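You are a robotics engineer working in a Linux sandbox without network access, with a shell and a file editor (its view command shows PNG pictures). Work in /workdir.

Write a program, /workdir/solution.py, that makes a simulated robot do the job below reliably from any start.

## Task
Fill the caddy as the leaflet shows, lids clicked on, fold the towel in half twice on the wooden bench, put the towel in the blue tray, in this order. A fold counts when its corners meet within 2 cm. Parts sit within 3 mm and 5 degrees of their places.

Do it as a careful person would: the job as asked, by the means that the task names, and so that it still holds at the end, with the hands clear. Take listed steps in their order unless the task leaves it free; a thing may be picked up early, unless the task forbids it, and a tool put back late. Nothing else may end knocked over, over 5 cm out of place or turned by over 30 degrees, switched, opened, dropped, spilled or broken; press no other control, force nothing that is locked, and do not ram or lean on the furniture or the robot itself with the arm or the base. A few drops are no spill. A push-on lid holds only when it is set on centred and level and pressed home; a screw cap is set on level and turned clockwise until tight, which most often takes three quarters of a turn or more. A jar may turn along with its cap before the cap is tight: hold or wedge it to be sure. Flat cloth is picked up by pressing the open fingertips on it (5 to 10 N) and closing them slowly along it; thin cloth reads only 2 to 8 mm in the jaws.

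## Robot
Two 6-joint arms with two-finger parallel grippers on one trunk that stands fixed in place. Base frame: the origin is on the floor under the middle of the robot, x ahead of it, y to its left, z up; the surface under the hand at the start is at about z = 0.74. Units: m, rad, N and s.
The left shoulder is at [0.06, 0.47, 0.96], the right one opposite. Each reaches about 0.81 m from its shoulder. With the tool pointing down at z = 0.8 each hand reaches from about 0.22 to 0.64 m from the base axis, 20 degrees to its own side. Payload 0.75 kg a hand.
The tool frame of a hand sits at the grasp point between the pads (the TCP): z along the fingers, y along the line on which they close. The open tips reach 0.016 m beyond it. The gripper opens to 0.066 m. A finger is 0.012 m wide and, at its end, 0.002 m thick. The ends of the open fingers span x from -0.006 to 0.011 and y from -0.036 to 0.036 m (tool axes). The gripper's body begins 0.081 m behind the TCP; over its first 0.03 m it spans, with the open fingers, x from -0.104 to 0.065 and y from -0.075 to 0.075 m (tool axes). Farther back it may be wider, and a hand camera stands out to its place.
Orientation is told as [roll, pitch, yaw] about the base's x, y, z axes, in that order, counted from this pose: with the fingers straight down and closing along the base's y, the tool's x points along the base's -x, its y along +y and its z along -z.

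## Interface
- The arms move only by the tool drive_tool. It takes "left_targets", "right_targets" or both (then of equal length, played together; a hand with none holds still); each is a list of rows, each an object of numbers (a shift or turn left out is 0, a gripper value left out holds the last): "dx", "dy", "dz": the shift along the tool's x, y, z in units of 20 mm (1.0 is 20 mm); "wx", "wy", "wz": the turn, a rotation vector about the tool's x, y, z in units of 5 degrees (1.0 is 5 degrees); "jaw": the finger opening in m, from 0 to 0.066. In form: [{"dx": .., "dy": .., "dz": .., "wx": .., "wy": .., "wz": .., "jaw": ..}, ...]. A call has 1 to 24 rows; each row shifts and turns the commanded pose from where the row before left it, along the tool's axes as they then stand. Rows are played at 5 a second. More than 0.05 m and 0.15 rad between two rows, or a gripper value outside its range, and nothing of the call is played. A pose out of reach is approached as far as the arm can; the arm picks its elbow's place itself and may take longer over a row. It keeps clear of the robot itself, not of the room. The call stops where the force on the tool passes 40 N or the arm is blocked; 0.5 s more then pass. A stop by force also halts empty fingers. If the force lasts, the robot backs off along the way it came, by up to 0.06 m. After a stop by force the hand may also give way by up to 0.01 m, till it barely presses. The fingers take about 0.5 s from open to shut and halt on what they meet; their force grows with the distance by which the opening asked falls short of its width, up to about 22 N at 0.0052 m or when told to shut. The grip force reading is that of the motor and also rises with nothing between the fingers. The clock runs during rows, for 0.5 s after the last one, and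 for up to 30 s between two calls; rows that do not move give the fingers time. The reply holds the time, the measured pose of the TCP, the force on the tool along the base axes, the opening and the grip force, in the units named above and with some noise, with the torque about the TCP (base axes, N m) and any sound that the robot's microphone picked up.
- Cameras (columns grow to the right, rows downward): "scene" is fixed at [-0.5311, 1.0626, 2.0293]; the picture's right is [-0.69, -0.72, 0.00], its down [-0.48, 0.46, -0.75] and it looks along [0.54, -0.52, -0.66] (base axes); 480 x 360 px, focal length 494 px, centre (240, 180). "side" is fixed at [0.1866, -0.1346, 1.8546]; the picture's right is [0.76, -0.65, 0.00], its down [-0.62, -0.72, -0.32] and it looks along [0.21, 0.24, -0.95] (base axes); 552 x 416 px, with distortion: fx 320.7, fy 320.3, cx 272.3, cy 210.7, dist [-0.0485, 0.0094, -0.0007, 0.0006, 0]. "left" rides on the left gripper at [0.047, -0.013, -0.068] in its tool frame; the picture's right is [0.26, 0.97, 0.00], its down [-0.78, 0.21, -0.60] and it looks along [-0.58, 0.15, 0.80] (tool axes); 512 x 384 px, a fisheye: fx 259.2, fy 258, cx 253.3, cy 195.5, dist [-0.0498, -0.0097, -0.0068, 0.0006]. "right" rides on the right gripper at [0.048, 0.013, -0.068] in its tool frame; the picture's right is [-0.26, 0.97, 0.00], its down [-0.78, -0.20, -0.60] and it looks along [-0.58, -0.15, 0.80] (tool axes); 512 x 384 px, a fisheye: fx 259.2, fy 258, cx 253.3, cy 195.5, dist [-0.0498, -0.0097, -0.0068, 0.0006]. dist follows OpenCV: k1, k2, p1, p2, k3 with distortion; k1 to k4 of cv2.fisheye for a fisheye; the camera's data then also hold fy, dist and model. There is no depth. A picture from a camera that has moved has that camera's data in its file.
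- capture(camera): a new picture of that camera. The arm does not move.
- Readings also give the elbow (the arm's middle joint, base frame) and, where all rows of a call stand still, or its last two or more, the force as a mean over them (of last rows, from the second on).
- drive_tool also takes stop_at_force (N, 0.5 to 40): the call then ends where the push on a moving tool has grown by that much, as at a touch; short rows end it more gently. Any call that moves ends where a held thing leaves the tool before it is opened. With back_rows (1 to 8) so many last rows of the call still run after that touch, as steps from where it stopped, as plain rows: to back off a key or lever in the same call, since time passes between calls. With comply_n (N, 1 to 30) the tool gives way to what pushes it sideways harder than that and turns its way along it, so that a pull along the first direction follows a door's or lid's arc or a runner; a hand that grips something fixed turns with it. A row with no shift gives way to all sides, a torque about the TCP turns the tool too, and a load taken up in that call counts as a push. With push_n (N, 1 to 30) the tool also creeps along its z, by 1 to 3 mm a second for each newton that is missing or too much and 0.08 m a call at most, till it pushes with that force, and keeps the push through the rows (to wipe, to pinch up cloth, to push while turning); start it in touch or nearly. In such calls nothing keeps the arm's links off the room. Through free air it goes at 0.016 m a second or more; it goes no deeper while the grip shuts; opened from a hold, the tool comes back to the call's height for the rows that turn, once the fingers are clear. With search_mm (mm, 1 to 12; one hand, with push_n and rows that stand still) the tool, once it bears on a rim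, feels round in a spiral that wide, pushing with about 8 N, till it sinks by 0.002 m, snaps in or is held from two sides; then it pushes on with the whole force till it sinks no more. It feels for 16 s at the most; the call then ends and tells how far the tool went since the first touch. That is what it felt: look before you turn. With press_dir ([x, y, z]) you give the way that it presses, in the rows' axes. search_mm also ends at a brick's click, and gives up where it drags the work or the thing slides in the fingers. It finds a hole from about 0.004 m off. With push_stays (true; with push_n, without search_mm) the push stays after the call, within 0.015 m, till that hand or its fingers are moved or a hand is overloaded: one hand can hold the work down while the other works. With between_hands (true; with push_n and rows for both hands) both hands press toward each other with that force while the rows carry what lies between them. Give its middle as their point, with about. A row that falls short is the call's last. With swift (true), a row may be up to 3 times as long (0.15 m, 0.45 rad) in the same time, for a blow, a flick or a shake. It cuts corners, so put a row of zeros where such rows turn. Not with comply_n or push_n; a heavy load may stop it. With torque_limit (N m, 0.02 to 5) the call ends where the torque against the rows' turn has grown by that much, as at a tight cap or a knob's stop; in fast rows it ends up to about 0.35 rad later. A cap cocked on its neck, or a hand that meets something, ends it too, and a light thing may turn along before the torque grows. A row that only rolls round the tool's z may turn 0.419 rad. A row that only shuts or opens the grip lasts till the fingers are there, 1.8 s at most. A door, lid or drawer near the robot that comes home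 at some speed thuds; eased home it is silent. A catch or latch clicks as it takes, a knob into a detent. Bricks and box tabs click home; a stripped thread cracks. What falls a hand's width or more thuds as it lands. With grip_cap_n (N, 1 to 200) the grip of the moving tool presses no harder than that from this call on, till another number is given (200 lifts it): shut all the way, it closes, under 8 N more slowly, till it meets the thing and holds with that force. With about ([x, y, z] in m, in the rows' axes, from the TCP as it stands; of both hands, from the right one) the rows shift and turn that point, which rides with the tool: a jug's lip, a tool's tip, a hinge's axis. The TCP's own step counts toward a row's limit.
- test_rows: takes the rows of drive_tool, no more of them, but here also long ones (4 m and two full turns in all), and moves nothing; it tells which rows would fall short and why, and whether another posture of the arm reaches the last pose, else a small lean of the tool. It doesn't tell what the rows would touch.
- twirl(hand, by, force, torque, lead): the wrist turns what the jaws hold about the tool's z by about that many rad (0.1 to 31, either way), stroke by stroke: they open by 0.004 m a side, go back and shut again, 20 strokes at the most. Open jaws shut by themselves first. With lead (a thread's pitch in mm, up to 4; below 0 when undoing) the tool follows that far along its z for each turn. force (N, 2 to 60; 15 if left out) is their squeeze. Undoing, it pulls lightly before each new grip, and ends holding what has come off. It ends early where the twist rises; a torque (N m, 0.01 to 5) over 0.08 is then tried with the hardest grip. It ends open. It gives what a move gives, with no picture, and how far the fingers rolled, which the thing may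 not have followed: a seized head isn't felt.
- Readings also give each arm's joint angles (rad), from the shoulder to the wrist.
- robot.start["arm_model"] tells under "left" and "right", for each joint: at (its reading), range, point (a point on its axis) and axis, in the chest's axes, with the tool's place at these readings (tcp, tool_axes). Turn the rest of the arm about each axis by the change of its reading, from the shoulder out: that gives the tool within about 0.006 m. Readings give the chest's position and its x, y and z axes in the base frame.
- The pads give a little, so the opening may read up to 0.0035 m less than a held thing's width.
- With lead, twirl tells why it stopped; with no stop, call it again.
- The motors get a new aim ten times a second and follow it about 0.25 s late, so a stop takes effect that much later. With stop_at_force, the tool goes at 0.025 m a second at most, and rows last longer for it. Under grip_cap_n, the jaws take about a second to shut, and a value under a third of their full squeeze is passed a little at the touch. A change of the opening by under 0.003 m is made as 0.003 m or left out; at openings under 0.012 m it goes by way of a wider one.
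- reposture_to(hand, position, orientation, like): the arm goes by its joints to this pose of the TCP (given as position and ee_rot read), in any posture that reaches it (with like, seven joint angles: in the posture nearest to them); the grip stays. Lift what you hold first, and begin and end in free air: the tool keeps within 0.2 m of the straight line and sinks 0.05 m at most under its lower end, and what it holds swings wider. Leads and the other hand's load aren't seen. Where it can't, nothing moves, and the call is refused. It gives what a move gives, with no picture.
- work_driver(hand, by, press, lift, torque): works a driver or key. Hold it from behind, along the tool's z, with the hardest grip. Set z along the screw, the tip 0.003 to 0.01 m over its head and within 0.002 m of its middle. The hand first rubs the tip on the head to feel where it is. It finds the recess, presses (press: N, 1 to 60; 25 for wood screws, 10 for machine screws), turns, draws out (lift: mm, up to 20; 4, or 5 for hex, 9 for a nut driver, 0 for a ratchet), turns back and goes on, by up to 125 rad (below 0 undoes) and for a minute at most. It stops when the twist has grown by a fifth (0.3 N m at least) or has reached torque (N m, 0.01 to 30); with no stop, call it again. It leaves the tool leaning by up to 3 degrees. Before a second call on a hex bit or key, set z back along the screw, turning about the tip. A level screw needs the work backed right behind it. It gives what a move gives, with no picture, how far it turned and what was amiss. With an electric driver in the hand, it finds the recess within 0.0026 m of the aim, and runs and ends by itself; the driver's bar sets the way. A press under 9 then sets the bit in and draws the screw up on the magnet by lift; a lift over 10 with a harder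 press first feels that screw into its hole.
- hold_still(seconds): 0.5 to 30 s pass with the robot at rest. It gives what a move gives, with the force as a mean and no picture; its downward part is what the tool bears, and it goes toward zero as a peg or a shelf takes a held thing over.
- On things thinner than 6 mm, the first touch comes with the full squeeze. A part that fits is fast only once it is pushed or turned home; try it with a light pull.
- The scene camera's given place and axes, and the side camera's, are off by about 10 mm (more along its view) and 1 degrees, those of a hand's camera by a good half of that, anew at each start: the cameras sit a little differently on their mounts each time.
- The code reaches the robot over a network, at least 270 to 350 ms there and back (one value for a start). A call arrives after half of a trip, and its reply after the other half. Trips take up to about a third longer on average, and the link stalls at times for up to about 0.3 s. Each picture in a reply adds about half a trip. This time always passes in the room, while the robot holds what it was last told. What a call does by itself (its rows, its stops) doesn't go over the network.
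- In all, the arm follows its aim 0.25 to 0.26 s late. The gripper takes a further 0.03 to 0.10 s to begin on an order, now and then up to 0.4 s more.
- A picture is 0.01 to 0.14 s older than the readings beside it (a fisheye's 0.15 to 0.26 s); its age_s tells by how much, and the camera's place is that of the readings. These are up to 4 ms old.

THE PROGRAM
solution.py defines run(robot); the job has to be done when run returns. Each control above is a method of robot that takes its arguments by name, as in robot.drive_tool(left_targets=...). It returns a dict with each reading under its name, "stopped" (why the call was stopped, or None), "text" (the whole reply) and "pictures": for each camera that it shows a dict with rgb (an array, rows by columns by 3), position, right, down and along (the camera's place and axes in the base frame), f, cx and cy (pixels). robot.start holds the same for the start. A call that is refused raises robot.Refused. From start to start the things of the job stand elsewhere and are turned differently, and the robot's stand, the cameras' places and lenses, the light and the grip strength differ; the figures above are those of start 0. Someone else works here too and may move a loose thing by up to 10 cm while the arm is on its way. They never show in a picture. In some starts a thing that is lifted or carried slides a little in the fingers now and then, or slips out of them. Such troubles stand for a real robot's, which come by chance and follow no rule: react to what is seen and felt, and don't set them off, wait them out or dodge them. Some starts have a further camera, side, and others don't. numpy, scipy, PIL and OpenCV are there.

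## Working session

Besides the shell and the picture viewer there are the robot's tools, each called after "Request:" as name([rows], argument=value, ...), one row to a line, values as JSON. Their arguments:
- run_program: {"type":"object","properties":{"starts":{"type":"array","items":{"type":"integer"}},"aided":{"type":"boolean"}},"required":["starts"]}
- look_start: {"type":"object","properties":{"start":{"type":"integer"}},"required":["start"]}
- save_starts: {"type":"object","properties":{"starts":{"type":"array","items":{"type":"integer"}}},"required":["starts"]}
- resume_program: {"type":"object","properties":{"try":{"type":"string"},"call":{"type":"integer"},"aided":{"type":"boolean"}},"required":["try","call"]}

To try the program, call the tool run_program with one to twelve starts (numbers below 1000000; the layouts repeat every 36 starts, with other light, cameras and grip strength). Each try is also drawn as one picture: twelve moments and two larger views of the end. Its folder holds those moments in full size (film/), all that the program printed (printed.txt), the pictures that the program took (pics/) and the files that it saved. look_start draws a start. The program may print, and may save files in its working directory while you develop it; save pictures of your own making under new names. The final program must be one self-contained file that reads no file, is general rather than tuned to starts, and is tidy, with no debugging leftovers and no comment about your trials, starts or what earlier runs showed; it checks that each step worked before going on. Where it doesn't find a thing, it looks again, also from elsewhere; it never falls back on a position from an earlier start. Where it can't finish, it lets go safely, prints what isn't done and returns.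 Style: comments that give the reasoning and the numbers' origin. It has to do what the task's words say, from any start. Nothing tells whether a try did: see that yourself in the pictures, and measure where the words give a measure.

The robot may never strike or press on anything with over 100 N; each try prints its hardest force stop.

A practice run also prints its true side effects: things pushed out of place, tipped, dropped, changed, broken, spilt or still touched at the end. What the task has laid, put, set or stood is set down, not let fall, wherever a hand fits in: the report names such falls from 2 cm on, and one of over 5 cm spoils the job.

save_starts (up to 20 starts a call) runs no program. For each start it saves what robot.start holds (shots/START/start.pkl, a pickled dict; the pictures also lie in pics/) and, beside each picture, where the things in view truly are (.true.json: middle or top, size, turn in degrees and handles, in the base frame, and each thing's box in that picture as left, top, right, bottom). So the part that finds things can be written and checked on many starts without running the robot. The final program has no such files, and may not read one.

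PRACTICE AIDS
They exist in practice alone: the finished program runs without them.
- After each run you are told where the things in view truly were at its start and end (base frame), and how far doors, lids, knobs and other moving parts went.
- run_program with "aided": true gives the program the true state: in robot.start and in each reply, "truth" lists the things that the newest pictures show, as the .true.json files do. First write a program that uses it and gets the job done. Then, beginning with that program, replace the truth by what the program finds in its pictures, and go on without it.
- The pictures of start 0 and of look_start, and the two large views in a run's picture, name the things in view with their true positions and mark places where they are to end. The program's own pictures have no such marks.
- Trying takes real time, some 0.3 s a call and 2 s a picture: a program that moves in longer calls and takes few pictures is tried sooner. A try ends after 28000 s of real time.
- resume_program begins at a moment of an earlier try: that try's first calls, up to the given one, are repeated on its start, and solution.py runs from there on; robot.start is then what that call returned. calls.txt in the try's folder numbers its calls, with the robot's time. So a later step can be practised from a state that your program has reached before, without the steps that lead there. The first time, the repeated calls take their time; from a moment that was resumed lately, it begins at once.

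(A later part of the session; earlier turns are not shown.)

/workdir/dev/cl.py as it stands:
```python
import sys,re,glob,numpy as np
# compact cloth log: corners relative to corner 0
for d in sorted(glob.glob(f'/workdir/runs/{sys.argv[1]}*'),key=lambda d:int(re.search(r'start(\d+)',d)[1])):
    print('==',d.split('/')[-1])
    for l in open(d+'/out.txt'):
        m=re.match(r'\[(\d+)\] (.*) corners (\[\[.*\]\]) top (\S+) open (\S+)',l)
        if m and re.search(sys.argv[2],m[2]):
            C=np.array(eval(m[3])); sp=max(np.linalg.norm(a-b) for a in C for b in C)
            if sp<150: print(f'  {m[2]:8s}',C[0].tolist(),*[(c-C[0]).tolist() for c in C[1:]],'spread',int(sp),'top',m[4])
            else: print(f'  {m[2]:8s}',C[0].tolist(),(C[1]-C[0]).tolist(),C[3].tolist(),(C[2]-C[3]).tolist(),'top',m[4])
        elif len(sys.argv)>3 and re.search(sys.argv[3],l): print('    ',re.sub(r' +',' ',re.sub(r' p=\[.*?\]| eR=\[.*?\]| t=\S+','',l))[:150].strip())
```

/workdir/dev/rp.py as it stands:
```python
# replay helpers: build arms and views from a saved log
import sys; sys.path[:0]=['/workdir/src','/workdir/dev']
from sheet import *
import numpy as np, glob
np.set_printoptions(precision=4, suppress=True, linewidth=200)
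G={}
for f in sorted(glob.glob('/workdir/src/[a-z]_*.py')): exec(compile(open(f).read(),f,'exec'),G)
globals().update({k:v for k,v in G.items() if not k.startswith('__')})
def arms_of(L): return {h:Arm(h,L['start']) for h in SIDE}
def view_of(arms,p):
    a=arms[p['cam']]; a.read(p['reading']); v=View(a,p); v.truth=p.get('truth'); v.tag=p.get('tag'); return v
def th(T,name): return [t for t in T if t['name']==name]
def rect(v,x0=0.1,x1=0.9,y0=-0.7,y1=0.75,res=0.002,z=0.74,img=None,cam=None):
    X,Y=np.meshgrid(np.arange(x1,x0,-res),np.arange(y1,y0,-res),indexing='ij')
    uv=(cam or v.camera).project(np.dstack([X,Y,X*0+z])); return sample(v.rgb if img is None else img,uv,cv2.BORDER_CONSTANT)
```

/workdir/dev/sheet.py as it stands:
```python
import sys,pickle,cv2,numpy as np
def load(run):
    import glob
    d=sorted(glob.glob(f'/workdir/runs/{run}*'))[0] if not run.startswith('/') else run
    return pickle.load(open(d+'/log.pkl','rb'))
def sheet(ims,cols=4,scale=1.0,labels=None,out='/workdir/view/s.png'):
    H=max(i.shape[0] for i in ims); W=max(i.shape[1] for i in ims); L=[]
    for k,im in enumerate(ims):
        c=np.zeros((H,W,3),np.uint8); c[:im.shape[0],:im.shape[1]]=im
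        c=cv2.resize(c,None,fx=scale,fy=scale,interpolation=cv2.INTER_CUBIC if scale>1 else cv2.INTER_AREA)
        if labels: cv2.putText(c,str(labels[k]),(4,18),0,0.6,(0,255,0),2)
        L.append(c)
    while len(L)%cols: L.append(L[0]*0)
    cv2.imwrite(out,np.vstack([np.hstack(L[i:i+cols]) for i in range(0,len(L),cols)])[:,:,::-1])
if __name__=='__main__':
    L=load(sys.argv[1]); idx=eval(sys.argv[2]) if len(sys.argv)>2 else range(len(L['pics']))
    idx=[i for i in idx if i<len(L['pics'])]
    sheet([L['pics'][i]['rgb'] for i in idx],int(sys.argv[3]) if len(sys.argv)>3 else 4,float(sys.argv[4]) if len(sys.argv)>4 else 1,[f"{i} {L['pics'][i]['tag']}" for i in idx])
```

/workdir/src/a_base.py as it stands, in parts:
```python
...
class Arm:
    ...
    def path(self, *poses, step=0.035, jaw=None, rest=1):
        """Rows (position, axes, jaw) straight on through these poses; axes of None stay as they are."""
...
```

Request:
run_program(starts=[5,6,8,9,46,47,48,49,86,87,88,89], aided=true)

```text
start 5: the program ran to its end; ended at 109 s after 61 calls; force stops 0; side effects: none; picture: runs/018_start5/film.png
truly, at the start (base frame, m): topping caddy middle [0.326, 0.36, 0.755], turned -92.0 degrees; syrup bottle middle [0.797, 0.372, 0.799], turned -175.0 degrees; oil bottle middle [0.639, 0.44, 0.799], turned 38.0 degrees; sugar shaker middle [0.671, 0.339, 0.772], turned 57.0 degrees; cocoa shaker middle [0.341, 0.502, 0.772], turned 148.0 degrees; bottle lid middle [0.447, 0.574, 0.757], turned -73.0 degrees; bottle lid middle [0.656, 0.53, 0.757], turned 168.0 degrees; shaker lid middle [0.504, 0.312, 0.747], turned 3.0 degrees; shaker lid middle [0.553, 0.389, 0.747], turned 26.0 degrees; towel middle [0.402, 0.053, 0.741], its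 own corners [[0.232, -0.177, 0.741], [0.55, -0.186, 0.741], [0.565, 0.275, 0.741], [0.248, 0.284, 0.743]], 100% lying open; wooden bench top [0.56, 0.05, 0.74], turned -90.0 degrees; blue tray top [0.415, -0.315, 0.745], turned -90.0 degrees; blue tray middle [0.415, -0.315, 0.755], turned -90.0 degrees
truly, at the end (base frame, m): topping caddy middle [0.326, 0.36, 0.755], turned -92.0 degrees; syrup bottle middle [0.797, 0.372, 0.799], turned -175.0 degrees; oil bottle middle [0.639, 0.44, 0.799], turned 38.0 degrees; sugar shaker middle [0.671, 0.339, 0.772], turned 57.0 degrees; cocoa shaker middle [0.341, 0.502, 0.772], turned 148.0 degrees; bottle lid middle [0.447, 0.574, 0.757], turned -73.0 degrees; bottle lid middle [0.656, 0.53, 0.757], turned 168.0 degrees; shaker lid middle [0.504, 0.312, 0.747], turned 3.0 degrees; shaker lid middle [0.553, 0.389, 0.747], turned 26.0 degrees; towel middle [0.355, -0.087, 0.746], its own corners [[0.418, -0.041, 0.748], [0.436, 0.026, 0.745], [0.435, 0.025, 0.742], [0.432, 0.016, 0.741]], 27% lying open; wooden bench top [0.56, 0.05, 0.74], turned -90.0 degrees; blue tray top [0.415, -0.321, 0.745], turned -89.0 degrees; blue tray middle [0.415, -0.321, 0.755], turned -89.0 degrees

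start 6: the program ran to its end; ended at 158 s after 85 calls; force stops 0; side effects: none; picture: runs/018_start6/film.png
truly, at the start (base frame, m): topping caddy middle [0.337, 0.37, 0.755], turned -92.0 degrees; syrup bottle middle [0.439, 0.573, 0.799], turned 39.0 degrees; oil bottle middle [0.773, 0.398, 0.799], turned -78.0 degrees; sugar shaker middle [0.636, 0.378, 0.772], turned 166.0 degrees; cocoa shaker middle [0.462, 0.465, 0.772], turned -72.0 degrees; bottle lid middle [0.442, 0.341, 0.757], turned 148.0 degrees; bottle lid middle [0.468, 0.402, 0.757], turned -90.0 degrees; shaker lid middle [0.526, 0.35, 0.747], turned -95.0 degrees; shaker lid middle [0.64, 0.475, 0.747], turned -62.0 degrees; towel middle [0.452, 0.054, 0.741], its own corners [[0.286, -0.179, 0.741], [0.604, -0.183, 0.741], [0.611, 0.279, 0.741], [0.294, 0.282, 0.743]], 100% lying open; wooden bench top [0.56, 0.05, 0.74], turned -90.0 degrees; blue tray top [0.415, -0.315, 0.745], turned -90.0 degrees; blue tray middle [0.415, -0.315, 0.755], turned -90.0 degrees
truly, at the end (base frame, m): topping caddy middle [0.337, 0.37, 0.755], turned -92.0 degrees; syrup bottle middle [0.439, 0.573, 0.799], turned 39.0 degrees; oil bottle middle [0.773, 0.398, 0.799], turned -78.0 degrees; sugar shaker middle [0.636, 0.378, 0.772], turned 166.0 degrees; cocoa shaker middle [0.462, 0.465, 0.772], turned -72.0 degrees; bottle lid middle [0.442, 0.341, 0.757], turned 148.0 degrees; bottle lid middle [0.468, 0.402, 0.757], turned -90.0 degrees; shaker lid middle [0.526, 0.35, 0.747], turned -95.0 degrees; shaker lid middle [0.64, 0.475, 0.747], turned -62.0 degrees; towel middle [0.397, -0.295, 0.757], its own corners [[0.511, -0.355, 0.746], [0.508, -0.323, 0.746],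 [0.491, -0.307, 0.746], [0.363, -0.341, 0.746]], 23% lying open; wooden bench top [0.56, 0.05, 0.74], turned -90.0 degrees; blue tray top [0.415, -0.315, 0.745], turned -90.0 degrees; blue tray middle [0.415, -0.315, 0.755], turned -90.0 degrees

start 8: the program ran to its end; ended at 162 s after 86 calls; force stops 0; side effects: none; picture: runs/018_start8/film.png
truly, at the start (base frame, m): topping caddy middle [0.323, 0.341, 0.755], turned -92.0 degrees; syrup bottle middle [0.457, 0.288, 0.799], turned -13.0 degrees; oil bottle middle [0.354, 0.463, 0.799], turned 172.0 degrees; sugar shaker middle [0.677, 0.442, 0.772], turned -91.0 degrees; cocoa shaker middle [0.67, 0.264, 0.772], turned -142.0 degrees; bottle lid middle [0.579, 0.365, 0.757], turned 149.0 degrees; bottle lid middle [0.54, 0.428, 0.757], turned -177.0 degrees; shaker lid middle [0.598, 0.258, 0.747], turned -77.0 degrees; shaker lid middle [0.526, 0.294, 0.747], turned -20.0 degrees; towel middle [0.442, -0.055, 0.741], its own corners [[0.281, -0.292, 0.741], [0.599, -0.289, 0.741], [0.596, 0.173, 0.741], [0.279, 0.17, 0.743]], 100% lying open; wooden bench top [0.56, -0.05, 0.74], turned -90.0 degrees; blue tray top [0.415, -0.415, 0.745], turned -90.0 degrees
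truly, at the end (base frame, m): topping caddy middle [0.323, 0.341, 0.755], turned -92.0 degrees; syrup bottle middle [0.457, 0.288, 0.799], turned -13.0 degrees; oil bottle middle [0.354, 0.463, 0.799], turned 172.0 degrees; sugar shaker middle [0.677, 0.442, 0.772], turned -91.0 degrees; cocoa shaker middle [0.67, 0.264, 0.772], turned -142.0 degrees; bottle lid middle [0.579, 0.365, 0.757], turned 149.0 degrees; bottle lid middle [0.54, 0.428, 0.757], turned -177.0 degrees; shaker lid middle [0.598, 0.258, 0.747], turned -77.0 degrees; shaker lid middle [0.526, 0.294, 0.747], turned -20.0 degrees; towel middle [0.404, -0.406, 0.752], its own corners [[0.486, -0.484, 0.751], [0.501, -0.492, 0.749], [0.508, -0.481, 0.746], [0.478, -0.45, 0.748]], 25% lying open; wooden bench top [0.56, -0.05, 0.74], turned -90.0 degrees; blue tray top [0.415, -0.415, 0.745], turned -90.0 degrees; blue tray middle [0.415, -0.415, 0.755], turned -90.0 degrees

start 9: the program ran to its end; ended at 148 s after 85 calls; force stops 0; side effects: none; picture: runs/018_start9/film.png
truly, at the start (base frame, m): topping caddy middle [0.35, 0.377, 0.755], turned -94.0 degrees; syrup bottle middle [0.649, 0.343, 0.799], turned -70.0 degrees; oil bottle middle [0.756, 0.324, 0.799], turned 28.0 degrees; sugar shaker middle [0.663, 0.493, 0.772], turned 134.0 degrees; cocoa shaker middle [0.56, 0.347, 0.772], turned -120.0 degrees; bottle lid middle [0.509, 0.447, 0.757], turned -65.0 degrees; bottle lid middle [0.38, 0.505, 0.757], turned 33.0 degrees; shaker lid middle [0.573, 0.502, 0.747], turned 99.0 degrees; shaker lid middle [0.669, 0.417, 0.747], turned 65.0 degrees; towel middle [0.412, 0.053, 0.741], its own corners [[0.262, -0.191, 0.741], [0.579, -0.173, 0.741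], [0.556, 0.288, 0.741], [0.239, 0.27, 0.743]], 100% lying open; wooden bench top [0.56, 0.05, 0.74], turned -90.0 degrees; blue tray top [0.415, -0.315, 0.745], turned -90.0 degrees; blue tray middle [0.415, -0.315, 0.755], turned -90.0 degrees; topping set leaflet middle [0.74, 0.025, 0.873], turned -96.0 degrees
truly, at the end (base frame, m): topping caddy middle [0.35, 0.377, 0.755], turned -94.0 degrees; syrup bottle middle [0.649, 0.343, 0.799], turned -70.0 degrees; oil bottle middle [0.756, 0.324, 0.799], turned 28.0 degrees; sugar shaker middle [0.663, 0.493, 0.772], turned 134.0 degrees; cocoa shaker middle [0.56, 0.347, 0.772], turned -120.0 degrees; bottle lid middle [0.509, 0.447, 0.757], turned -65.0 degrees; bottle lid middle [0.38, 0.505, 0.757], turned 33.0 degrees; shaker lid middle [0.573, 0.502, 0.747], turned 99.0 degrees; shaker lid middle [0.669, 0.417, 0.747], turned 65.0 degrees; towel middle [0.4, -0.303, 0.751], its own corners [[0.499, -0.38, 0.749], [0.495, -0.39, 0.748], [0.518, -0.379, 0.746], [0.505, -0.362, 0.746]], 27% lying open; wooden bench top [0.56, 0.05, 0.74], turned -90.0 degrees; blue tray top [0.415, -0.315, 0.745], turned -90.0 degrees; blue tray middle [0.415, -0.315, 0.755], turned -90.0 degrees

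start 46: the program ran to its end; ended at 153 s after 85 calls; force stops 0; side effects: none; picture: runs/018_start46/film.png
truly, at the start (base frame, m): topping caddy middle [0.344, 0.381, 0.755], turned -89.0 degrees; syrup bottle middle [0.623, 0.553, 0.799], turned -117.0 degrees; oil bottle middle [0.527, 0.478, 0.799], turned -162.0 degrees; sugar shaker middle [0.756, 0.357, 0.772], turned -90.0 degrees; cocoa shaker middle [0.289, 0.494, 0.772], turned 179.0 degrees; bottle lid middle [0.462, 0.433, 0.757], turned 74.0 degrees; bottle lid middle [0.424, 0.561, 0.757], turned -68.0 degrees; shaker lid middle [0.623, 0.373, 0.747], turned -172.0 degrees; shaker lid middle [0.522, 0.362, 0.747], turned -49.0 degrees; towel middle [0.437, 0.049, 0.741], its own corners [[0.265, -0.18, 0.741], [0.582, -0.192, 0.741], [0.602, 0.269, 0.741], [0.286, 0.282, 0.743]], 100% lying open; wooden bench top [0.56, 0.05, 0.74], turned -90.0 degrees; blue tray top [0.415, -0.315, 0.745], turned -90.0 degrees; blue tray middle [0.415, -0.315, 0.755], turned -90.0 degrees; topping set leaflet middle [0.752, 0.073, 0.873], turned -93.0 degrees
truly, at the end (base frame, m): topping caddy middle [0.344, 0.381, 0.755], turned -89.0 degrees; syrup bottle middle [0.623, 0.553, 0.799], turned -117.0 degrees; oil bottle middle [0.527, 0.478, 0.799], turned -162.0 degrees; sugar shaker middle [0.756, 0.357, 0.772], turned -90.0 degrees; cocoa shaker middle [0.289, 0.494, 0.772], turned 179.0 degrees; bottle lid middle [0.462, 0.433, 0.757], turned 74.0 degrees; bottle lid middle [0.424, 0.561, 0.757], turned -68.0 degrees; shaker lid middle [0.623, 0.373, 0.747], turned -172.0 degrees; shaker lid middle [0.522, 0.362, 0.747], turned -49.0 degrees; towel middle [0.399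, -0.301, 0.754], its own corners [[0.512, -0.39, 0.747], [0.501, -0.399, 0.747], [0.468, -0.39, 0.746], [0.488, -0.29, 0.746]], 26% lying open; wooden bench top [0.56, 0.05, 0.74], turned -90.0 degrees; blue tray top [0.415, -0.315, 0.745], turned -90.0 degrees; blue tray middle [0.415, -0.315, 0.755], turned -90.0 degrees

start 47: the program ran to its end; ended at 163 s after 85 calls; force stops 0; side effects: none; picture: runs/018_start47/film.png
truly, at the start (base frame, m): topping caddy middle [0.333, 0.395, 0.755], turned -107.0 degrees; syrup bottle middle [0.571, 0.603, 0.799], turned 38.0 degrees; oil bottle middle [0.457, 0.571, 0.799], turned 133.0 degrees; sugar shaker middle [0.753, 0.38, 0.772], turned -169.0 degrees; cocoa shaker middle [0.62, 0.339, 0.772], turned 77.0 degrees; bottle lid middle [0.458, 0.346, 0.757], turned 145.0 degrees; bottle lid middle [0.357, 0.581, 0.757], turned 43.0 degrees; shaker lid middle [0.52, 0.402, 0.747], turned -9.0 degrees; shaker lid middle [0.547, 0.507, 0.747], turned -1.0 degrees; towel middle [0.422, 0.062, 0.741], its own corners [[0.271, -0.181, 0.741], [0.587, -0.165, 0.741], [0.567, 0.296, 0.741], [0.251, 0.281, 0.743]], 100% lying open; wooden bench top [0.56, 0.05, 0.74], turned -90.0 degrees; blue tray top [0.415, -0.315, 0.745], turned -90.0 degrees; blue tray middle [0.415, -0.315, 0.755], turned -90.0 degrees
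truly, at the end (base frame, m): topping caddy middle [0.333, 0.395, 0.755], turned -107.0 degrees; syrup bottle middle [0.571, 0.603, 0.799], turned 38.0 degrees; oil bottle middle [0.457, 0.571, 0.799], turned 133.0 degrees; sugar shaker middle [0.753, 0.38, 0.772], turned -169.0 degrees; cocoa shaker middle [0.62, 0.339, 0.772], turned 77.0 degrees; bottle lid middle [0.458, 0.346, 0.757], turned 145.0 degrees; bottle lid middle [0.357, 0.581, 0.757], turned 43.0 degrees; shaker lid middle [0.52, 0.402, 0.747], turned -9.0 degrees; shaker lid middle [0.547, 0.507, 0.747], turned -1.0 degrees; towel middle [0.391, -0.307, 0.754], its own corners [[0.473, -0.381, 0.763], [0.469, -0.358, 0.746], [0.469, -0.328, 0.746], [0.435, -0.295, 0.746]], 24% lying open; wooden bench top [0.56, 0.05, 0.74], turned -90.0 degrees; blue tray top [0.415, -0.315, 0.745], turned -90.0 degrees; blue tray middle [0.415, -0.315, 0.755], turned -90.0 degrees

start 48: the program ran to its end; ended at 150 s after 85 calls; force stops 0; side effects: none; picture: runs/018_start48/film.png
truly, at the start (base frame, m): topping caddy middle [0.33, 0.365, 0.755], turned -96.0 degrees; syrup bottle middle [0.433, 0.57, 0.799], turned 118.0 degrees; oil bottle middle [0.586, 0.399, 0.799], turned -176.0 degrees; sugar shaker middle [0.578, 0.47, 0.772], turned 111.0 degrees; cocoa shaker middle [0.659, 0.399, 0.772], turned 175.0 degrees; bottle lid middle [0.553, 0.531, 0.757], turned 92.0 degrees; bottle lid middle [0.645, 0.511, 0.757], turned 141.0 degrees; shaker lid middle [0.475, 0.349, 0.747], turned 81.0 degrees; shaker lid middle [0.453, 0.484, 0.747], turned 155.0 degrees; towel middle [0.46, 0.046, 0.741], its own corners [[0.288, -0.183, 0.741], [0.605, -0.195, 0.741],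 [0.625, 0.266, 0.741], [0.309, 0.279, 0.743]], 100% lying open; wooden bench top [0.56, 0.05, 0.74], turned -90.0 degrees; blue tray top [0.415, -0.315, 0.745], turned -90.0 degrees; blue tray middle [0.415, -0.315, 0.755], turned -90.0 degrees; topping set leaflet middle [0.765, 0.039, 0.873], turned -100.0 degrees
truly, at the end (base frame, m): topping caddy middle [0.33, 0.365, 0.755], turned -96.0 degrees; syrup bottle middle [0.433, 0.57, 0.799], turned 118.0 degrees; oil bottle middle [0.586, 0.399, 0.799], turned -176.0 degrees; sugar shaker middle [0.578, 0.47, 0.772], turned 111.0 degrees; cocoa shaker middle [0.659, 0.399, 0.772], turned 175.0 degrees; bottle lid middle [0.553, 0.531, 0.757], turned 92.0 degrees; bottle lid middle [0.645, 0.511, 0.757], turned 141.0 degrees; shaker lid middle [0.475, 0.349, 0.747], turned 81.0 degrees; shaker lid middle [0.453, 0.484, 0.747], turned 155.0 degrees; towel middle [0.398, -0.306, 0.753], its own corners [[0.472, -0.383, 0.751], [0.495, -0.389, 0.746], [0.499, -0.371, 0.746], [0.456, -0.327, 0.748]], 24% lying open; wooden bench top [0.56, 0.05, 0.74], turned -90.0 degrees; blue tray top [0.415, -0.315, 0.745], turned -90.0 degrees; blue tray middle [0.415, -0.315, 0.755], turned -90.0 degrees

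start 49: the program ran to its end; ended at 149 s after 85 calls; force stops 0; side effects: none; picture: runs/018_start49/film.png
truly, at the start (base frame, m): topping caddy middle [0.33, 0.331, 0.755], turned -93.0 degrees; syrup bottle middle [0.556, 0.423, 0.799], turned 130.0 degrees; oil bottle middle [0.536, 0.333, 0.799], turned -5.0 degrees; sugar shaker middle [0.644, 0.312, 0.772], turned 138.0 degrees; cocoa shaker middle [0.443, 0.445, 0.772], turned 108.0 degrees; bottle lid middle [0.592, 0.504, 0.757], turned 90.0 degrees; bottle lid middle [0.525, 0.276, 0.757], turned -73.0 degrees; shaker lid middle [0.416, 0.518, 0.747], turned 128.0 degrees; shaker lid middle [0.75, 0.415, 0.747], turned -46.0 degrees; towel middle [0.452, 0.004, 0.741], its own corners [[0.286, -0.229, 0.741], [0.604, -0.233, 0.741], [0.611, 0.229, 0.741], [0.294, 0.232, 0.743]], 100% lying open; wooden bench top [0.56, 0.0, 0.74], turned -90.0 degrees; blue tray top [0.415, -0.365, 0.745], turned -90.0 degrees; blue tray middle [0.415, -0.365, 0.755], turned -90.0 degrees; topping set leaflet middle [0.775, 0.047, 0.873], turned -90.0 degrees
truly, at the end (base frame, m): topping caddy middle [0.33, 0.331, 0.755], turned -93.0 degrees; syrup bottle middle [0.556, 0.423, 0.799], turned 130.0 degrees; oil bottle middle [0.536, 0.333, 0.799], turned -5.0 degrees; sugar shaker middle [0.644, 0.312, 0.772], turned 138.0 degrees; cocoa shaker middle [0.443, 0.445, 0.772], turned 108.0 degrees; bottle lid middle [0.592, 0.504, 0.757], turned 90.0 degrees; bottle lid middle [0.525, 0.276, 0.757], turned -73.0 degrees; shaker lid middle [0.416, 0.518, 0.747], turned 128.0 degrees; shaker lid middle [0.75, 0.415, 0.747], turned -46.0 degrees; towel middle [0.395, -0.364,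 0.75], its own corners [[0.508, -0.426, 0.747], [0.508, -0.436, 0.746], [0.515, -0.41, 0.746], [0.454, -0.359, 0.746]], 27% lying open; wooden bench top [0.56, 0.0, 0.74], turned -90.0 degrees; blue tray top [0.415, -0.365, 0.745], turned -90.0 degrees; blue tray middle [0.415, -0.365, 0.755], turned -90.0 degrees

start 86: the program ran to its end; ended at 158 s after 86 calls; force stops 0; side effects: none; picture: runs/018_start86/film.png
truly, at the start (base frame, m): topping caddy middle [0.382, 0.345, 0.755], turned -90.0 degrees; syrup bottle middle [0.469, 0.53, 0.799], turned 178.0 degrees; oil bottle middle [0.76, 0.368, 0.799], turned -123.0 degrees; sugar shaker middle [0.554, 0.474, 0.772], turned 30.0 degrees; cocoa shaker middle [0.592, 0.276, 0.772], turned 137.0 degrees; bottle lid middle [0.621, 0.542, 0.757], turned 48.0 degrees; bottle lid middle [0.678, 0.386, 0.757], turned -85.0 degrees; shaker lid middle [0.578, 0.36, 0.747], turned -102.0 degrees; shaker lid middle [0.503, 0.364, 0.747], turned 42.0 degrees; towel middle [0.519, -0.004, 0.741], its own corners [[0.362, -0.243, 0.741], [0.679, -0.235, 0.741], [0.67, 0.226, 0.741], [0.353, 0.218, 0.743]], 100% lying open; wooden bench top [0.61, 0.0, 0.74], turned -90.0 degrees; blue tray top [0.465, -0.365, 0.745], turned -90.0 degrees; blue tray middle [0.465, -0.365, 0.755], turned -90.0 degrees
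truly, at the end (base frame, m): topping caddy middle [0.382, 0.345, 0.755], turned -90.0 degrees; syrup bottle middle [0.469, 0.53, 0.799], turned 178.0 degrees; oil bottle middle [0.76, 0.368, 0.799], turned -123.0 degrees; sugar shaker middle [0.554, 0.474, 0.772], turned 30.0 degrees; cocoa shaker middle [0.592, 0.276, 0.772], turned 137.0 degrees; bottle lid middle [0.621, 0.542, 0.757], turned 48.0 degrees; bottle lid middle [0.678, 0.386, 0.757], turned -85.0 degrees; shaker lid middle [0.578, 0.36, 0.747], turned -102.0 degrees; shaker lid middle [0.503, 0.364, 0.747], turned 42.0 degrees; towel middle [0.454, -0.365, 0.751], its own corners [[0.361, -0.281, 0.75], [0.349, -0.28, 0.749], [0.355, -0.274, 0.746], [0.341, -0.301, 0.746]], 28% lying open; wooden bench top [0.61, 0.0, 0.74], turned -90.0 degrees; blue tray top [0.465, -0.365, 0.745], turned -90.0 degrees; blue tray middle [0.465, -0.365, 0.755], turned -90.0 degrees

start 87: the program crashed; ended at 112 s after 66 calls; force stops 0; side effects: none; picture: runs/018_start87/film.png
truly, at the start (base frame, m): topping caddy middle [0.325, 0.448, 0.755], turned -98.0 degrees; syrup bottle middle [0.672, 0.39, 0.799], turned -124.0 degrees; oil bottle middle [0.606, 0.315, 0.799], turned 103.0 degrees; sugar shaker middle [0.412, 0.592, 0.772], turned -36.0 degrees; cocoa shaker middle [0.658, 0.511, 0.772], turned -104.0 degrees; bottle lid middle [0.438, 0.326, 0.757], turned 146.0 degrees; bottle lid middle [0.448, 0.445, 0.757], turned -27.0 degrees; shaker lid middle [0.521, 0.329, 0.747], turned 93.0 degrees; shaker lid middle [0.573, 0.467, 0.747], turned 134.0 degrees; towel middle [0.452, 0.054, 0.741], its own corners [[0.286, -0.179, 0.741], [0.604, -0.183, 0.741], [0.611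, 0.279, 0.741], [0.294, 0.282, 0.743]], 100% lying open; wooden bench top [0.56, 0.05, 0.74], turned -90.0 degrees; blue tray top [0.415, -0.315, 0.745], turned -90.0 degrees
truly, at the end (base frame, m): topping caddy middle [0.325, 0.448, 0.755], turned -98.0 degrees; syrup bottle middle [0.672, 0.39, 0.799], turned -124.0 degrees; oil bottle middle [0.606, 0.315, 0.799], turned 103.0 degrees; sugar shaker middle [0.412, 0.592, 0.772], turned -36.0 degrees; cocoa shaker middle [0.658, 0.511, 0.772], turned -104.0 degrees; bottle lid middle [0.438, 0.326, 0.757], turned 146.0 degrees; bottle lid middle [0.448, 0.445, 0.757], turned -27.0 degrees; shaker lid middle [0.521, 0.329, 0.747], turned 93.0 degrees; shaker lid middle [0.573, 0.467, 0.747], turned 134.0 degrees; towel middle [0.37, -0.084, 0.747], its own corners [[0.441, 0.023, 0.747], [0.446, 0.031, 0.745], [0.451, 0.023, 0.743], [0.449, 0.017, 0.741]], 27% lying open; wooden bench top [0.56, 0.05, 0.74], turned -90.0 degrees; blue tray top [0.415, -0.315, 0.745], turned -90.0 degrees; blue tray middle [0.415, -0.315, 0.755], turned -90.0 degrees
Traceback (most recent call last):
  File "solution.py", line 9, in run
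    p=pinch_edge(rig,R,P.middle+out*0.112,out,tilt*DEG,w,0.006); snap(rig,'held',R); c=p-out*w; B=tool_axes(P.bearing)
                                                                                       ~^~~~~~
TypeError: unsupported operand type(s) for -: 'NoneType' and 'float'

start 88: the program ran to its end; ended at 165 s after 86 calls; force stops 0; side effects: none; picture: runs/018_start88/film.png
truly, at the start (base frame, m): topping caddy middle [0.395, 0.37, 0.755], turned -77.0 degrees; syrup bottle middle [0.595, 0.538, 0.799], turned 3.0 degrees; oil bottle middle [0.717, 0.369, 0.799], turned 130.0 degrees; sugar shaker middle [0.703, 0.517, 0.772], turned -125.0 degrees; cocoa shaker middle [0.546, 0.349, 0.772], turned 0.0 degrees; bottle lid middle [0.618, 0.34, 0.757], turned -84.0 degrees; bottle lid middle [0.348, 0.501, 0.757], turned 111.0 degrees; shaker lid middle [0.699, 0.28, 0.747], turned -5.0 degrees; shaker lid middle [0.636, 0.431, 0.747], turned 26.0 degrees; towel middle [0.483, 0.011, 0.741], its own corners [[0.318, -0.223, 0.741], [0.635, -0.225, 0.741], [0.641, 0.236, 0.741], [0.324, 0.239, 0.743]], 100% lying open; wooden bench top [0.61, 0.0, 0.74], turned -90.0 degrees; blue tray top [0.465, -0.365, 0.745], turned -90.0 degrees; blue tray middle [0.465, -0.365, 0.755], turned -90.0 degrees
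truly, at the end (base frame, m): topping caddy middle [0.395, 0.37, 0.755], turned -77.0 degrees; syrup bottle middle [0.595, 0.538, 0.799], turned 3.0 degrees; oil bottle middle [0.717, 0.369, 0.799], turned 130.0 degrees; sugar shaker middle [0.703, 0.517, 0.772], turned -125.0 degrees; cocoa shaker middle [0.546, 0.349, 0.772], turned 0.0 degrees; bottle lid middle [0.618, 0.34, 0.757], turned -84.0 degrees; bottle lid middle [0.348, 0.501, 0.757], turned 111.0 degrees; shaker lid middle [0.699, 0.28, 0.747], turned -5.0 degrees; shaker lid middle [0.636, 0.431, 0.747], turned 26.0 degrees; towel middle [0.452, -0.363, 0.75], its own corners [[0.36, -0.27, 0.746], [0.344, -0.277, 0.746], [0.328, -0.31, 0.747], [0.33, -0.324, 0.746]], 28% lying open; wooden bench top [0.61, 0.0, 0.74], turned -90.0 degrees; blue tray top [0.465, -0.365, 0.745], turned -90.0 degrees; blue tray middle [0.465, -0.365, 0.755], turned -90.0 degrees

start 89: the program crashed; ended at 58 s after 36 calls; force stops 0; side effects: none; picture: runs/018_start89/film.png
truly, at the start (base frame, m): topping caddy middle [0.373, 0.384, 0.755], turned -82.0 degrees; syrup bottle middle [0.605, 0.284, 0.799], turned -15.0 degrees; oil bottle middle [0.589, 0.557, 0.799], turned -166.0 degrees; sugar shaker middle [0.513, 0.429, 0.772], turned -67.0 degrees; cocoa shaker middle [0.497, 0.338, 0.772], turned -167.0 degrees; bottle lid middle [0.439, 0.496, 0.757], turned -174.0 degrees; bottle lid middle [0.701, 0.42, 0.757], turned 179.0 degrees; shaker lid middle [0.627, 0.463, 0.747], turned -107.0 degrees; shaker lid middle [0.684, 0.34, 0.747], turned 74.0 degrees; towel middle [0.518, -0.002, 0.741], its own corners [[0.361, -0.241, 0.741], [0.678, -0.233, 0.741], [0.669,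 0.228, 0.741], [0.352, 0.221, 0.743]], 100% lying open; wooden bench top [0.61, 0.0, 0.74], turned -90.0 degrees; blue tray top [0.465, -0.365, 0.745], turned -90.0 degrees
truly, at the end (base frame, m): topping caddy middle [0.373, 0.384, 0.755], turned -82.0 degrees; syrup bottle middle [0.605, 0.284, 0.799], turned -15.0 degrees; oil bottle middle [0.589, 0.557, 0.799], turned -166.0 degrees; sugar shaker middle [0.513, 0.429, 0.772], turned -67.0 degrees; cocoa shaker middle [0.497, 0.338, 0.772], turned -167.0 degrees; bottle lid middle [0.439, 0.496, 0.757], turned -174.0 degrees; bottle lid middle [0.701, 0.42, 0.757], turned 179.0 degrees; shaker lid middle [0.627, 0.463, 0.747], turned -107.0 degrees; shaker lid middle [0.684, 0.34, 0.747], turned 74.0 degrees; towel middle [0.383, -0.009, 0.743], its own corners [[0.403, -0.243, 0.741], [0.461, -0.237, 0.741], [0.452, 0.221, 0.741], [0.454, 0.209, 0.741]], 52% lying open; wooden bench top [0.61, 0.0, 0.74], turned -90.0 degrees; blue tray top [0.465, -0.365, 0.745], turned -90.0 degrees; blue tray middle [0.465, -0.365, 0.755], turned -90.0 degrees
Traceback (most recent call last):
  File "solution.py", line 6, in run
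    C=fold1(rig); C=fold2(rig,C)
                    ~~~~~^^^^^^^
  File "<string>", line 74, in fold2
TypeError: unsupported operand type(s) for -: 'float' and 'NoneType'
```

```bash
cd /workdir; python dev/cl.py 018 'fold|hang|tray' 'variant|FAILED|corner [LR]|static|NONE|STOP|short' | cut -c1-130
```

```text
== 018_start5
     variant 1 6 0.055
  fold 1   [420, -203, 741] [18, 9, 0] [444, 258, 741] [3, 9, 1] top 0.764
     corner R [13. -2.]
     corner L [8. 4.]
     static guess [15. 20.]
     static L [5. 3.]
     static L now [5. 3.]
     static R [6. 6.]
  fold 2   [418, -41, 748] [18, 67, -3] [17, 66, -6] [14, 57, -7] spread 69 top 0.787
== 018_start6
     variant 1 6 0.055
  fold 1   [428, -185, 741] [10, 5, 0] [447, 275, 741] [1, 7, 1] top 0.756
     corner R [ 6. -7.]
     corner L [6. 3.]
     static guess [ 5. 17.]
     static L [2. 2.]
     static L now [2. 2.]
     static R [3. 2.]
  fold 2   [437, 29, 746] [11, 3, -1] [6, -2, -4] [4, -8, -5] spread 13 top 0.771
  hanging  [438, -132, 998] [-48, 41, -21] [-54, 42, -40] [-26, 37, -53] spread 79 top 1.004
  in tray  [511, -355, 746] [-3, 32, 0] [-20, 48, 0] [-148, 14, 0] spread 148 top 0.783
== 018_start8
     variant 1 6 0.055
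  fold 1   [433, -283, 742] [11, 6, -1] [438, 177, 741] [2, 7, 1] top 0.756
     corner R [ 6. -3.]
     corner L [8. 6.]
     static guess [ 7. 17.]
     static L [6. 6.]
     static L now [6. 6.]
     static R [5. 4.]
  fold 2   [430, 19, 759] [13, 10, -13] [10, 8, -17] [8, 1, -18] spread 21 top 0.784
  hanging  [445, -156, 976] [-5, 44, -4] [-43, 55, -6] [-47, 54, -12] spread 72 top 1.01
  in tray  [486, -484, 751] [15, -8, -2] [22, 3, -5] [-8, 34, -3] spread 47 top 0.777
== 018_start9
     variant 1 6 0.055
  fold 1   [438, -192, 741] [9, 6, 0] [456, 269, 741] [3, 4, 2] top 0.757
     corner R [2. 3.]
     corner L [ 6. -4.]
     static guess [8. 8.]
     static L [ 2. -4.]
     static L now [ 2. -4.]
     static R [2. 9.]
  fold 2   [447, 8, 747] [8, 4, -2] [1, 26, -4] [-2, 22, -6] spread 26 top 0.77
  hanging  [425, -114, 990] [4, 9, -7] [-20, 21, -3] [-30, 15, -20] spread 39 top 1.003
  in tray  [499, -380, 749] [-4, -10, -1] [19, 1, -3] [6, 18, -3] spread 29 top 0.771
== 018_start46
     variant 1 10 0.055
  fold 1   [427, -192, 742] [9, 7, -1] [440, 268, 741] [2, 6, 1] top 0.757
     corner R [ 5. -2.]
     corner L [7. 3.]
     static guess [ 8. 14.]
     static L [5. 4.]
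     static L now [5. 4.]
     static R [5. 6.]
  fold 2   [432, 24, 747] [8, 7, -1] [4, 5, -5] [1, -1, -6] spread 11 top 0.777
  hanging  [403, -92, 981] [-9, 15, -11] [-15, 5, -25] [-17, 9, -36] spread 40 top 0.998
  in tray  [512, -390, 747] [-11, -9, 0] [-44, 0, -1] [-24, 100, -1] spread 109 top 0.783
== 018_start47
     variant 1 10 0.055
  fold 1   [431, -172, 743] [13, 7, -2] [445, 289, 741] [0, 7, 1] top 0.756
     corner R [ 9. -7.]
     corner L [8. 4.]
     static guess [15. 17.]
     static L [4. 2.]
     static L now [4. 2.]
     static R [ 5. 11.]
  fold 2   [430, 20, 754] [4, 6, -3] [5, 7, -12] [5, 0, -13] spread 14 top 0.772
  hanging  [433, -156, 967] [-41, 50, -19] [-64, 57, -22] [-83, 43, -46] spread 104 top 0.994
  in tray  [473, -381, 763] [-4, 23, -17] [-4, 53, -17] [-38, 86, -17] spread 95 top 0.786
== 018_start48
     variant 1 10 0.055
  fold 1   [423, -192, 741] [8, 4, 0] [445, 268, 741] [5, 4, 2] top 0.758
     corner R [ 6. -5.]
     corner L [7. 2.]
     static guess [12. 15.]
     static L [6. 2.]
     static L now [6. 2.]
     static R [7. 2.]
  fold 2   [433, 25, 746] [9, 4, -1] [2, 2, -3] [-3, -2, -5] spread 14 top 0.771
     [67] right hand out of reach, approached as far as the arm can: row 2 (row 2: joint 2 at its end (1 is at the shoulder); shor
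     [68] right hand out of reach, approached as far as the arm can: row 1 (row 1: joint 2 at its end (1 is at the shoulder); shor
  hanging  [422, -174, 949] [5, 28, 0] [-5, 37, 25] [-2, 36, 17] spread 44 top 1.009
  in tray  [472, -383, 751] [23, -6, -5] [27, 12, -5] [-16, 56, -3] spread 73 top 0.784
== 018_start49
     variant 1 10 0.055
  fold 1   [440, -235, 742] [11, 7, -1] [443, 226, 741] [2, 6, 1] top 0.756
     corner R [3. 1.]
     corner L [6. 3.]
     static guess [10. 20.]
     static L [4. 2.]
     static L now [4. 2.]
     static R [1. 9.]
  fold 2   [446, 9, 746] [11, 2, 0] [-5, 14, -3] [-8, 8, -5] spread 20 top 0.768
  hanging  [437, -174, 993] [-8, 60, -22] [-47, 56, -17] [-61, 59, -49] spread 97 top 0.995
  in tray  [508, -426, 747] [0, -10, -1] [7, 16, -1] [-54, 67, -1] spread 94 top 0.773
== 018_start86
     variant -1 3 0.06
  fold 1   [442, -242, 741] [9, 7, 0] [448, 218, 741] [2, 6, 1] top 0.756
     corner R [ 7. -0.]
     corner L [5. 7.]
     static guess [ 8. 14.]
     static L [5. 8.]
     static L now [5. 8.]
     static R [ 5. 12.]
  fold 2   [443, 21, 746] [6, 10, -1] [4, 8, -4] [2, 2, -5] spread 11 top 0.777
  hanging  [443, 13, 804] [1, -9, -16] [4, -24, -14] [-18, -69, -25] spread 75 top 1.006
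  in tray  [361, -281, 750] [-12, 1, -1] [-6, 7, -4] [-20, -20, -4] spread 30 top 0.788
== 018_start87
     variant -1 3 0.06
  fold 1   [431, -185, 742] [7, 8, 0] [447, 275, 741] [2, 6, 1] top 0.757
     corner R [ 7. -3.]
     corner L [8. 2.]
     static guess [-1. 20.]
     static L [ 3. -0.]
     static L now [ 3. -0.]
     static R [6. 6.]
  fold 2   [441, 23, 747] [5, 8, -2] [10, 0, -4] [8, -6, -6] spread 14 top 0.79
== 018_start88
     variant -1 3 0.06
  fold 1   [445, -226, 742] [7, 8, 0] [443, 234, 741] [2, 6, 1] top 0.756
     corner R [ 4. -2.]
     corner L [9. 6.]
     static guess [ 7. 16.]
     static L [6. 6.]
     static L now [6. 6.]
     static R [3. 8.]
  fold 2   [453, 19, 746] [6, 4, -1] [-6, 9, -4] [-8, 3, -5] spread 14 top 0.767
  hanging  [470, -20, 811] [-4, 0, -19] [-27, -1, -39] [-40, -27, -43] spread 64 top 1.005
  in tray  [360, -270, 746] [-16, -7, 0] [-32, -40, 1] [-30, -54, 0] spread 61 top 0.777
== 018_start89
     variant -1 3 0.06
     [21] STOPPED stopped in row 11 (right hand): the held thing left the tool; the commanded pose is now the measured one
  fold 1   [403, -243, 741] [58, 6, 0] [454, 209, 741] [-2, 12, 0] top 0.758
     corner R None
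     corner L [ 9. 12.]
```

```bash
cd /workdir; python - <<'EOF'
import sys; sys.path[:0]=['dev']
from rp import *
ims=[];lab=[]
for s in (6,8,9,46,47,48,49,86,88):
    L=load(f'018_start{s}'); P=[p for p in L['pics'] if p['cam']=='right']
    for t in ('held','hanging','laid','in tray'):
        p=[p for p in P if p['tag']==t][-1]; ims.append(p['rgb'][:330,20:492]); lab.append(f'{s} {t}')
sheet(ims,8,0.5,lab)
EOF
```

```text
(no output)
```

View /workdir/view/s.png

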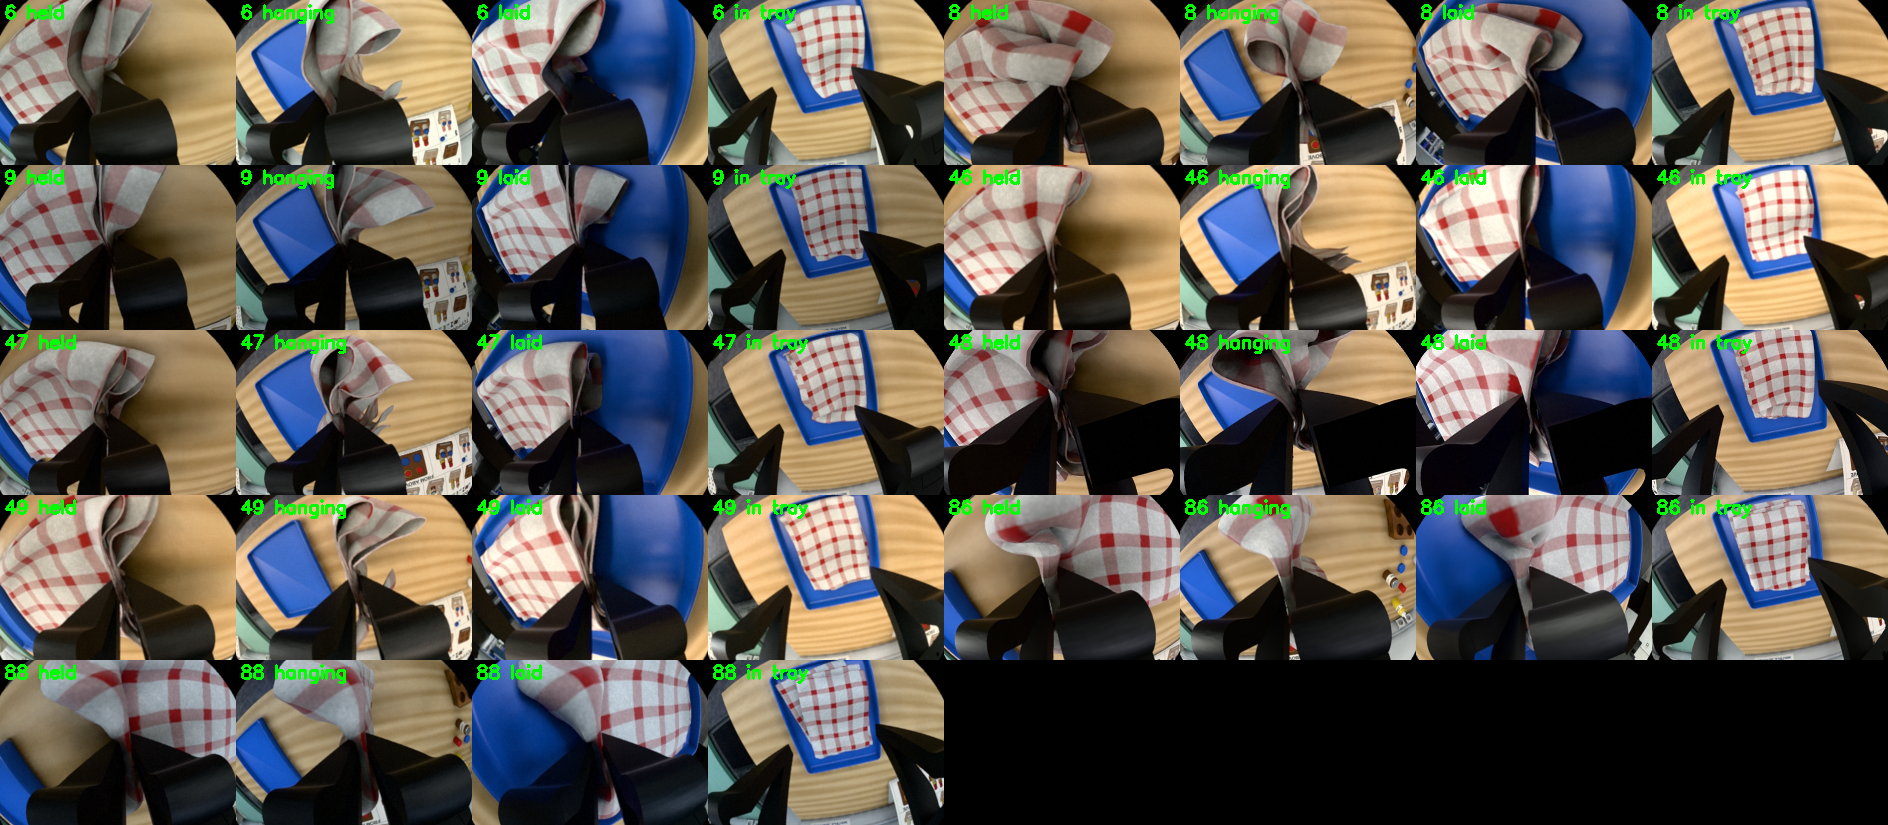

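```bash
cd /workdir; python dev/cl.py 018_start89 '.' 'touch|shut'; python dev/cl.py 018_start5 '.' 'touch|shut|edge'; python dev/cl.py 018_start6 'ready|laid|held|up|over' 'touch|shut|edge'; python - <<'EOF'
import sys; sys.path[:0]=['dev']
from rp import *
ims=[];lab=[]
for s,tags in ((89,['low','laid','strip']),(5,['laid','strip','held','over','laid2']),(6,['laid','strip','over','laid2'])):
    L=load(f'018_start{s}'); P=[p for p in L['pics'] if p['cam']=='right']
    for t in tags:
        p=[p for p in P if p['tag']==t.rstrip('2')][1 if t[-1]=='2' else 0]; ims.append(p['rgb']); lab.append(f'{s} {t}')
sheet(ims,4,0.9,lab)
EOF
```

```text
== 018_start89
  start    [361, -241, 741] [317, 8, 0] [352, 221, 743] [317, 7, -2] top 0.743
     [19] touch l e=[ 0.8 -1.3 3.5] F=[-11.5 8.5 11.7] jaw=0.0422
     [19] touch r e=[-1.6 -0.4 1.3] F=[-4.1 -2. 7.8] jaw=0.042
     [22] shut l e=[ 1.8 -3.4 -0.5] F=[ 8.2 -6.6 7.3] jaw=0.002
     [22] shut r e=[ 0.5 0. -0.1] F=[-6.1 -4.2 11.6] jaw=0.0022
  ready    [497, -246, 800] [82, 31, -20] [516, 210, 760] [12, 10, 5] top 0.931
  laid     [397, -242, 741] [59, 4, 0] [453, 209, 741] [-2, 12, 0] top 0.772
  fold 1   [403, -243, 741] [58, 6, 0] [454, 209, 741] [-2, 12, 0] top 0.758
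== 018_start5
  start    [232, -177, 741] [318, -9, 0] [248, 284, 743] [317, -9, -2] top 0.743
     [19] touch l e=[ 1.6 -1.1 2. ] F=[-2.3 1.6 11.2] jaw=0.0421
     [19] touch r e=[-0.1 -0.7 0.3] F=[-0.2 1.1 9.1] jaw=0.042
     [21] shut l e=[ 0.8 -1.6 0. ] F=[ 1.6 -1.8 5.8] jaw=0.0018
     [21] shut r e=[-0.5 -1. 0.1] F=[-0.4 0.4 6.8] jaw=0.0021
  ready    [515, -188, 788] [-1, 7, -6] [508, 272, 766] [10, 6, 5] top 0.928
  laid     [421, -197, 741] [18, 9, 0] [446, 264, 741] [3, 8, 1] top 0.772
  fold 1   [420, -203, 741] [18, 9, 0] [444, 258, 741] [3, 9, 1] top 0.764
     edge -0.007499999999999979
     [41] touch r e=[-1. -0.3 -0.3] F=[1.3 3.3 7.5] jaw=0.0549
     [43] shut r e=[ 3.4 -5.1 0.4] F=[-4.1 -8.2 14.8] jaw=0.0029
  held     [396, -189, 755] [27, -1, 12] [444, 251, 741] [2, 9, 1] top 0.786
  up       [388, -305, 970] [14, -6, -1] [432, 15, 741] [3, 10, 1] top 1.001
  over     [391, -186, 901] [13, -6, -1] [432, 16, 741] [3, 9, 1] top 0.937
  laid     [405, -60, 747] [32, 56, 38] [30, 85, -5] [27, 76, -6] spread 90 top 0.798
  fold 2   [418, -41, 748] [18, 67, -3] [17, 66, -6] [14, 57, -7] spread 69 top 0.787
== 018_start6
     [19] touch l e=[0.1 0.7 1.5] F=[-4.1 1.4 11.1] jaw=0.042
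     [19] touch r e=[0.6 0.6 2.6] F=[-5.1 -5.6 8.7] jaw=0.042
     [21] shut l e=[0.3 0.5 0. ] F=[ 1.2 -0.1 6.1] jaw=0.002
     [21] shut r e=[-1. -0.7 0.1] F=[2.4 1.7 6.8] jaw=0.002
  ready    [504, -182, 777] [16, 5, -6] [504, 276, 768] [20, 8, 6] top 0.931
  laid     [428, -185, 741] [10, 6, 0] [447, 275, 741] [2, 7, 1] top 0.779
     edge -0.007499999999999979
     [41] touch r e=[-1.3 -1.5 2.4] F=[ 1.1 0.7 12.3] jaw=0.0548
     [43] shut r e=[ 1.6 -6.9 0.6] F=[-4.2 -8.4 14.5] jaw=0.0088
  held     [412, -172, 752] [13, -1, 6] [446, 272, 741] [2, 6, 1] top 0.775
  up       [415, -296, 964] [10, 0, -1] [440, 20, 741] [2, 6, 1] top 0.994
  over     [421, -170, 892] [7, -1, -3] [440, 20, 741] [2, 6, 1] top 0.939
  laid     [432, -39, 748] [8, 0, 1] [11, 66, -6] [9, 59, -7] spread 67 top 0.776
     edge -0.0014999999999999731
     [67] touch r e=[ 0. -1.2 4.8] F=[ 2.1 5. 13.8] jaw=0.0532
     [69] shut r e=[-3.2 2.1 -0.4] F=[ 7.3 12.5 4.7] jaw=0.0076
  held     [433, -2, 786] [3, 6, -1] [-11, 22, -36] [-17, 17, -35] spread 43 top 0.79
  ready    [246, -393, 1005] [46, 82, -21] [289, -364, 799] [4, 56, 163] top 1.011
  laid     [503, -342, 746] [4, 18, 0] [-13, 35, 0] [-140, 1, 0] spread 145 top 0.786
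```

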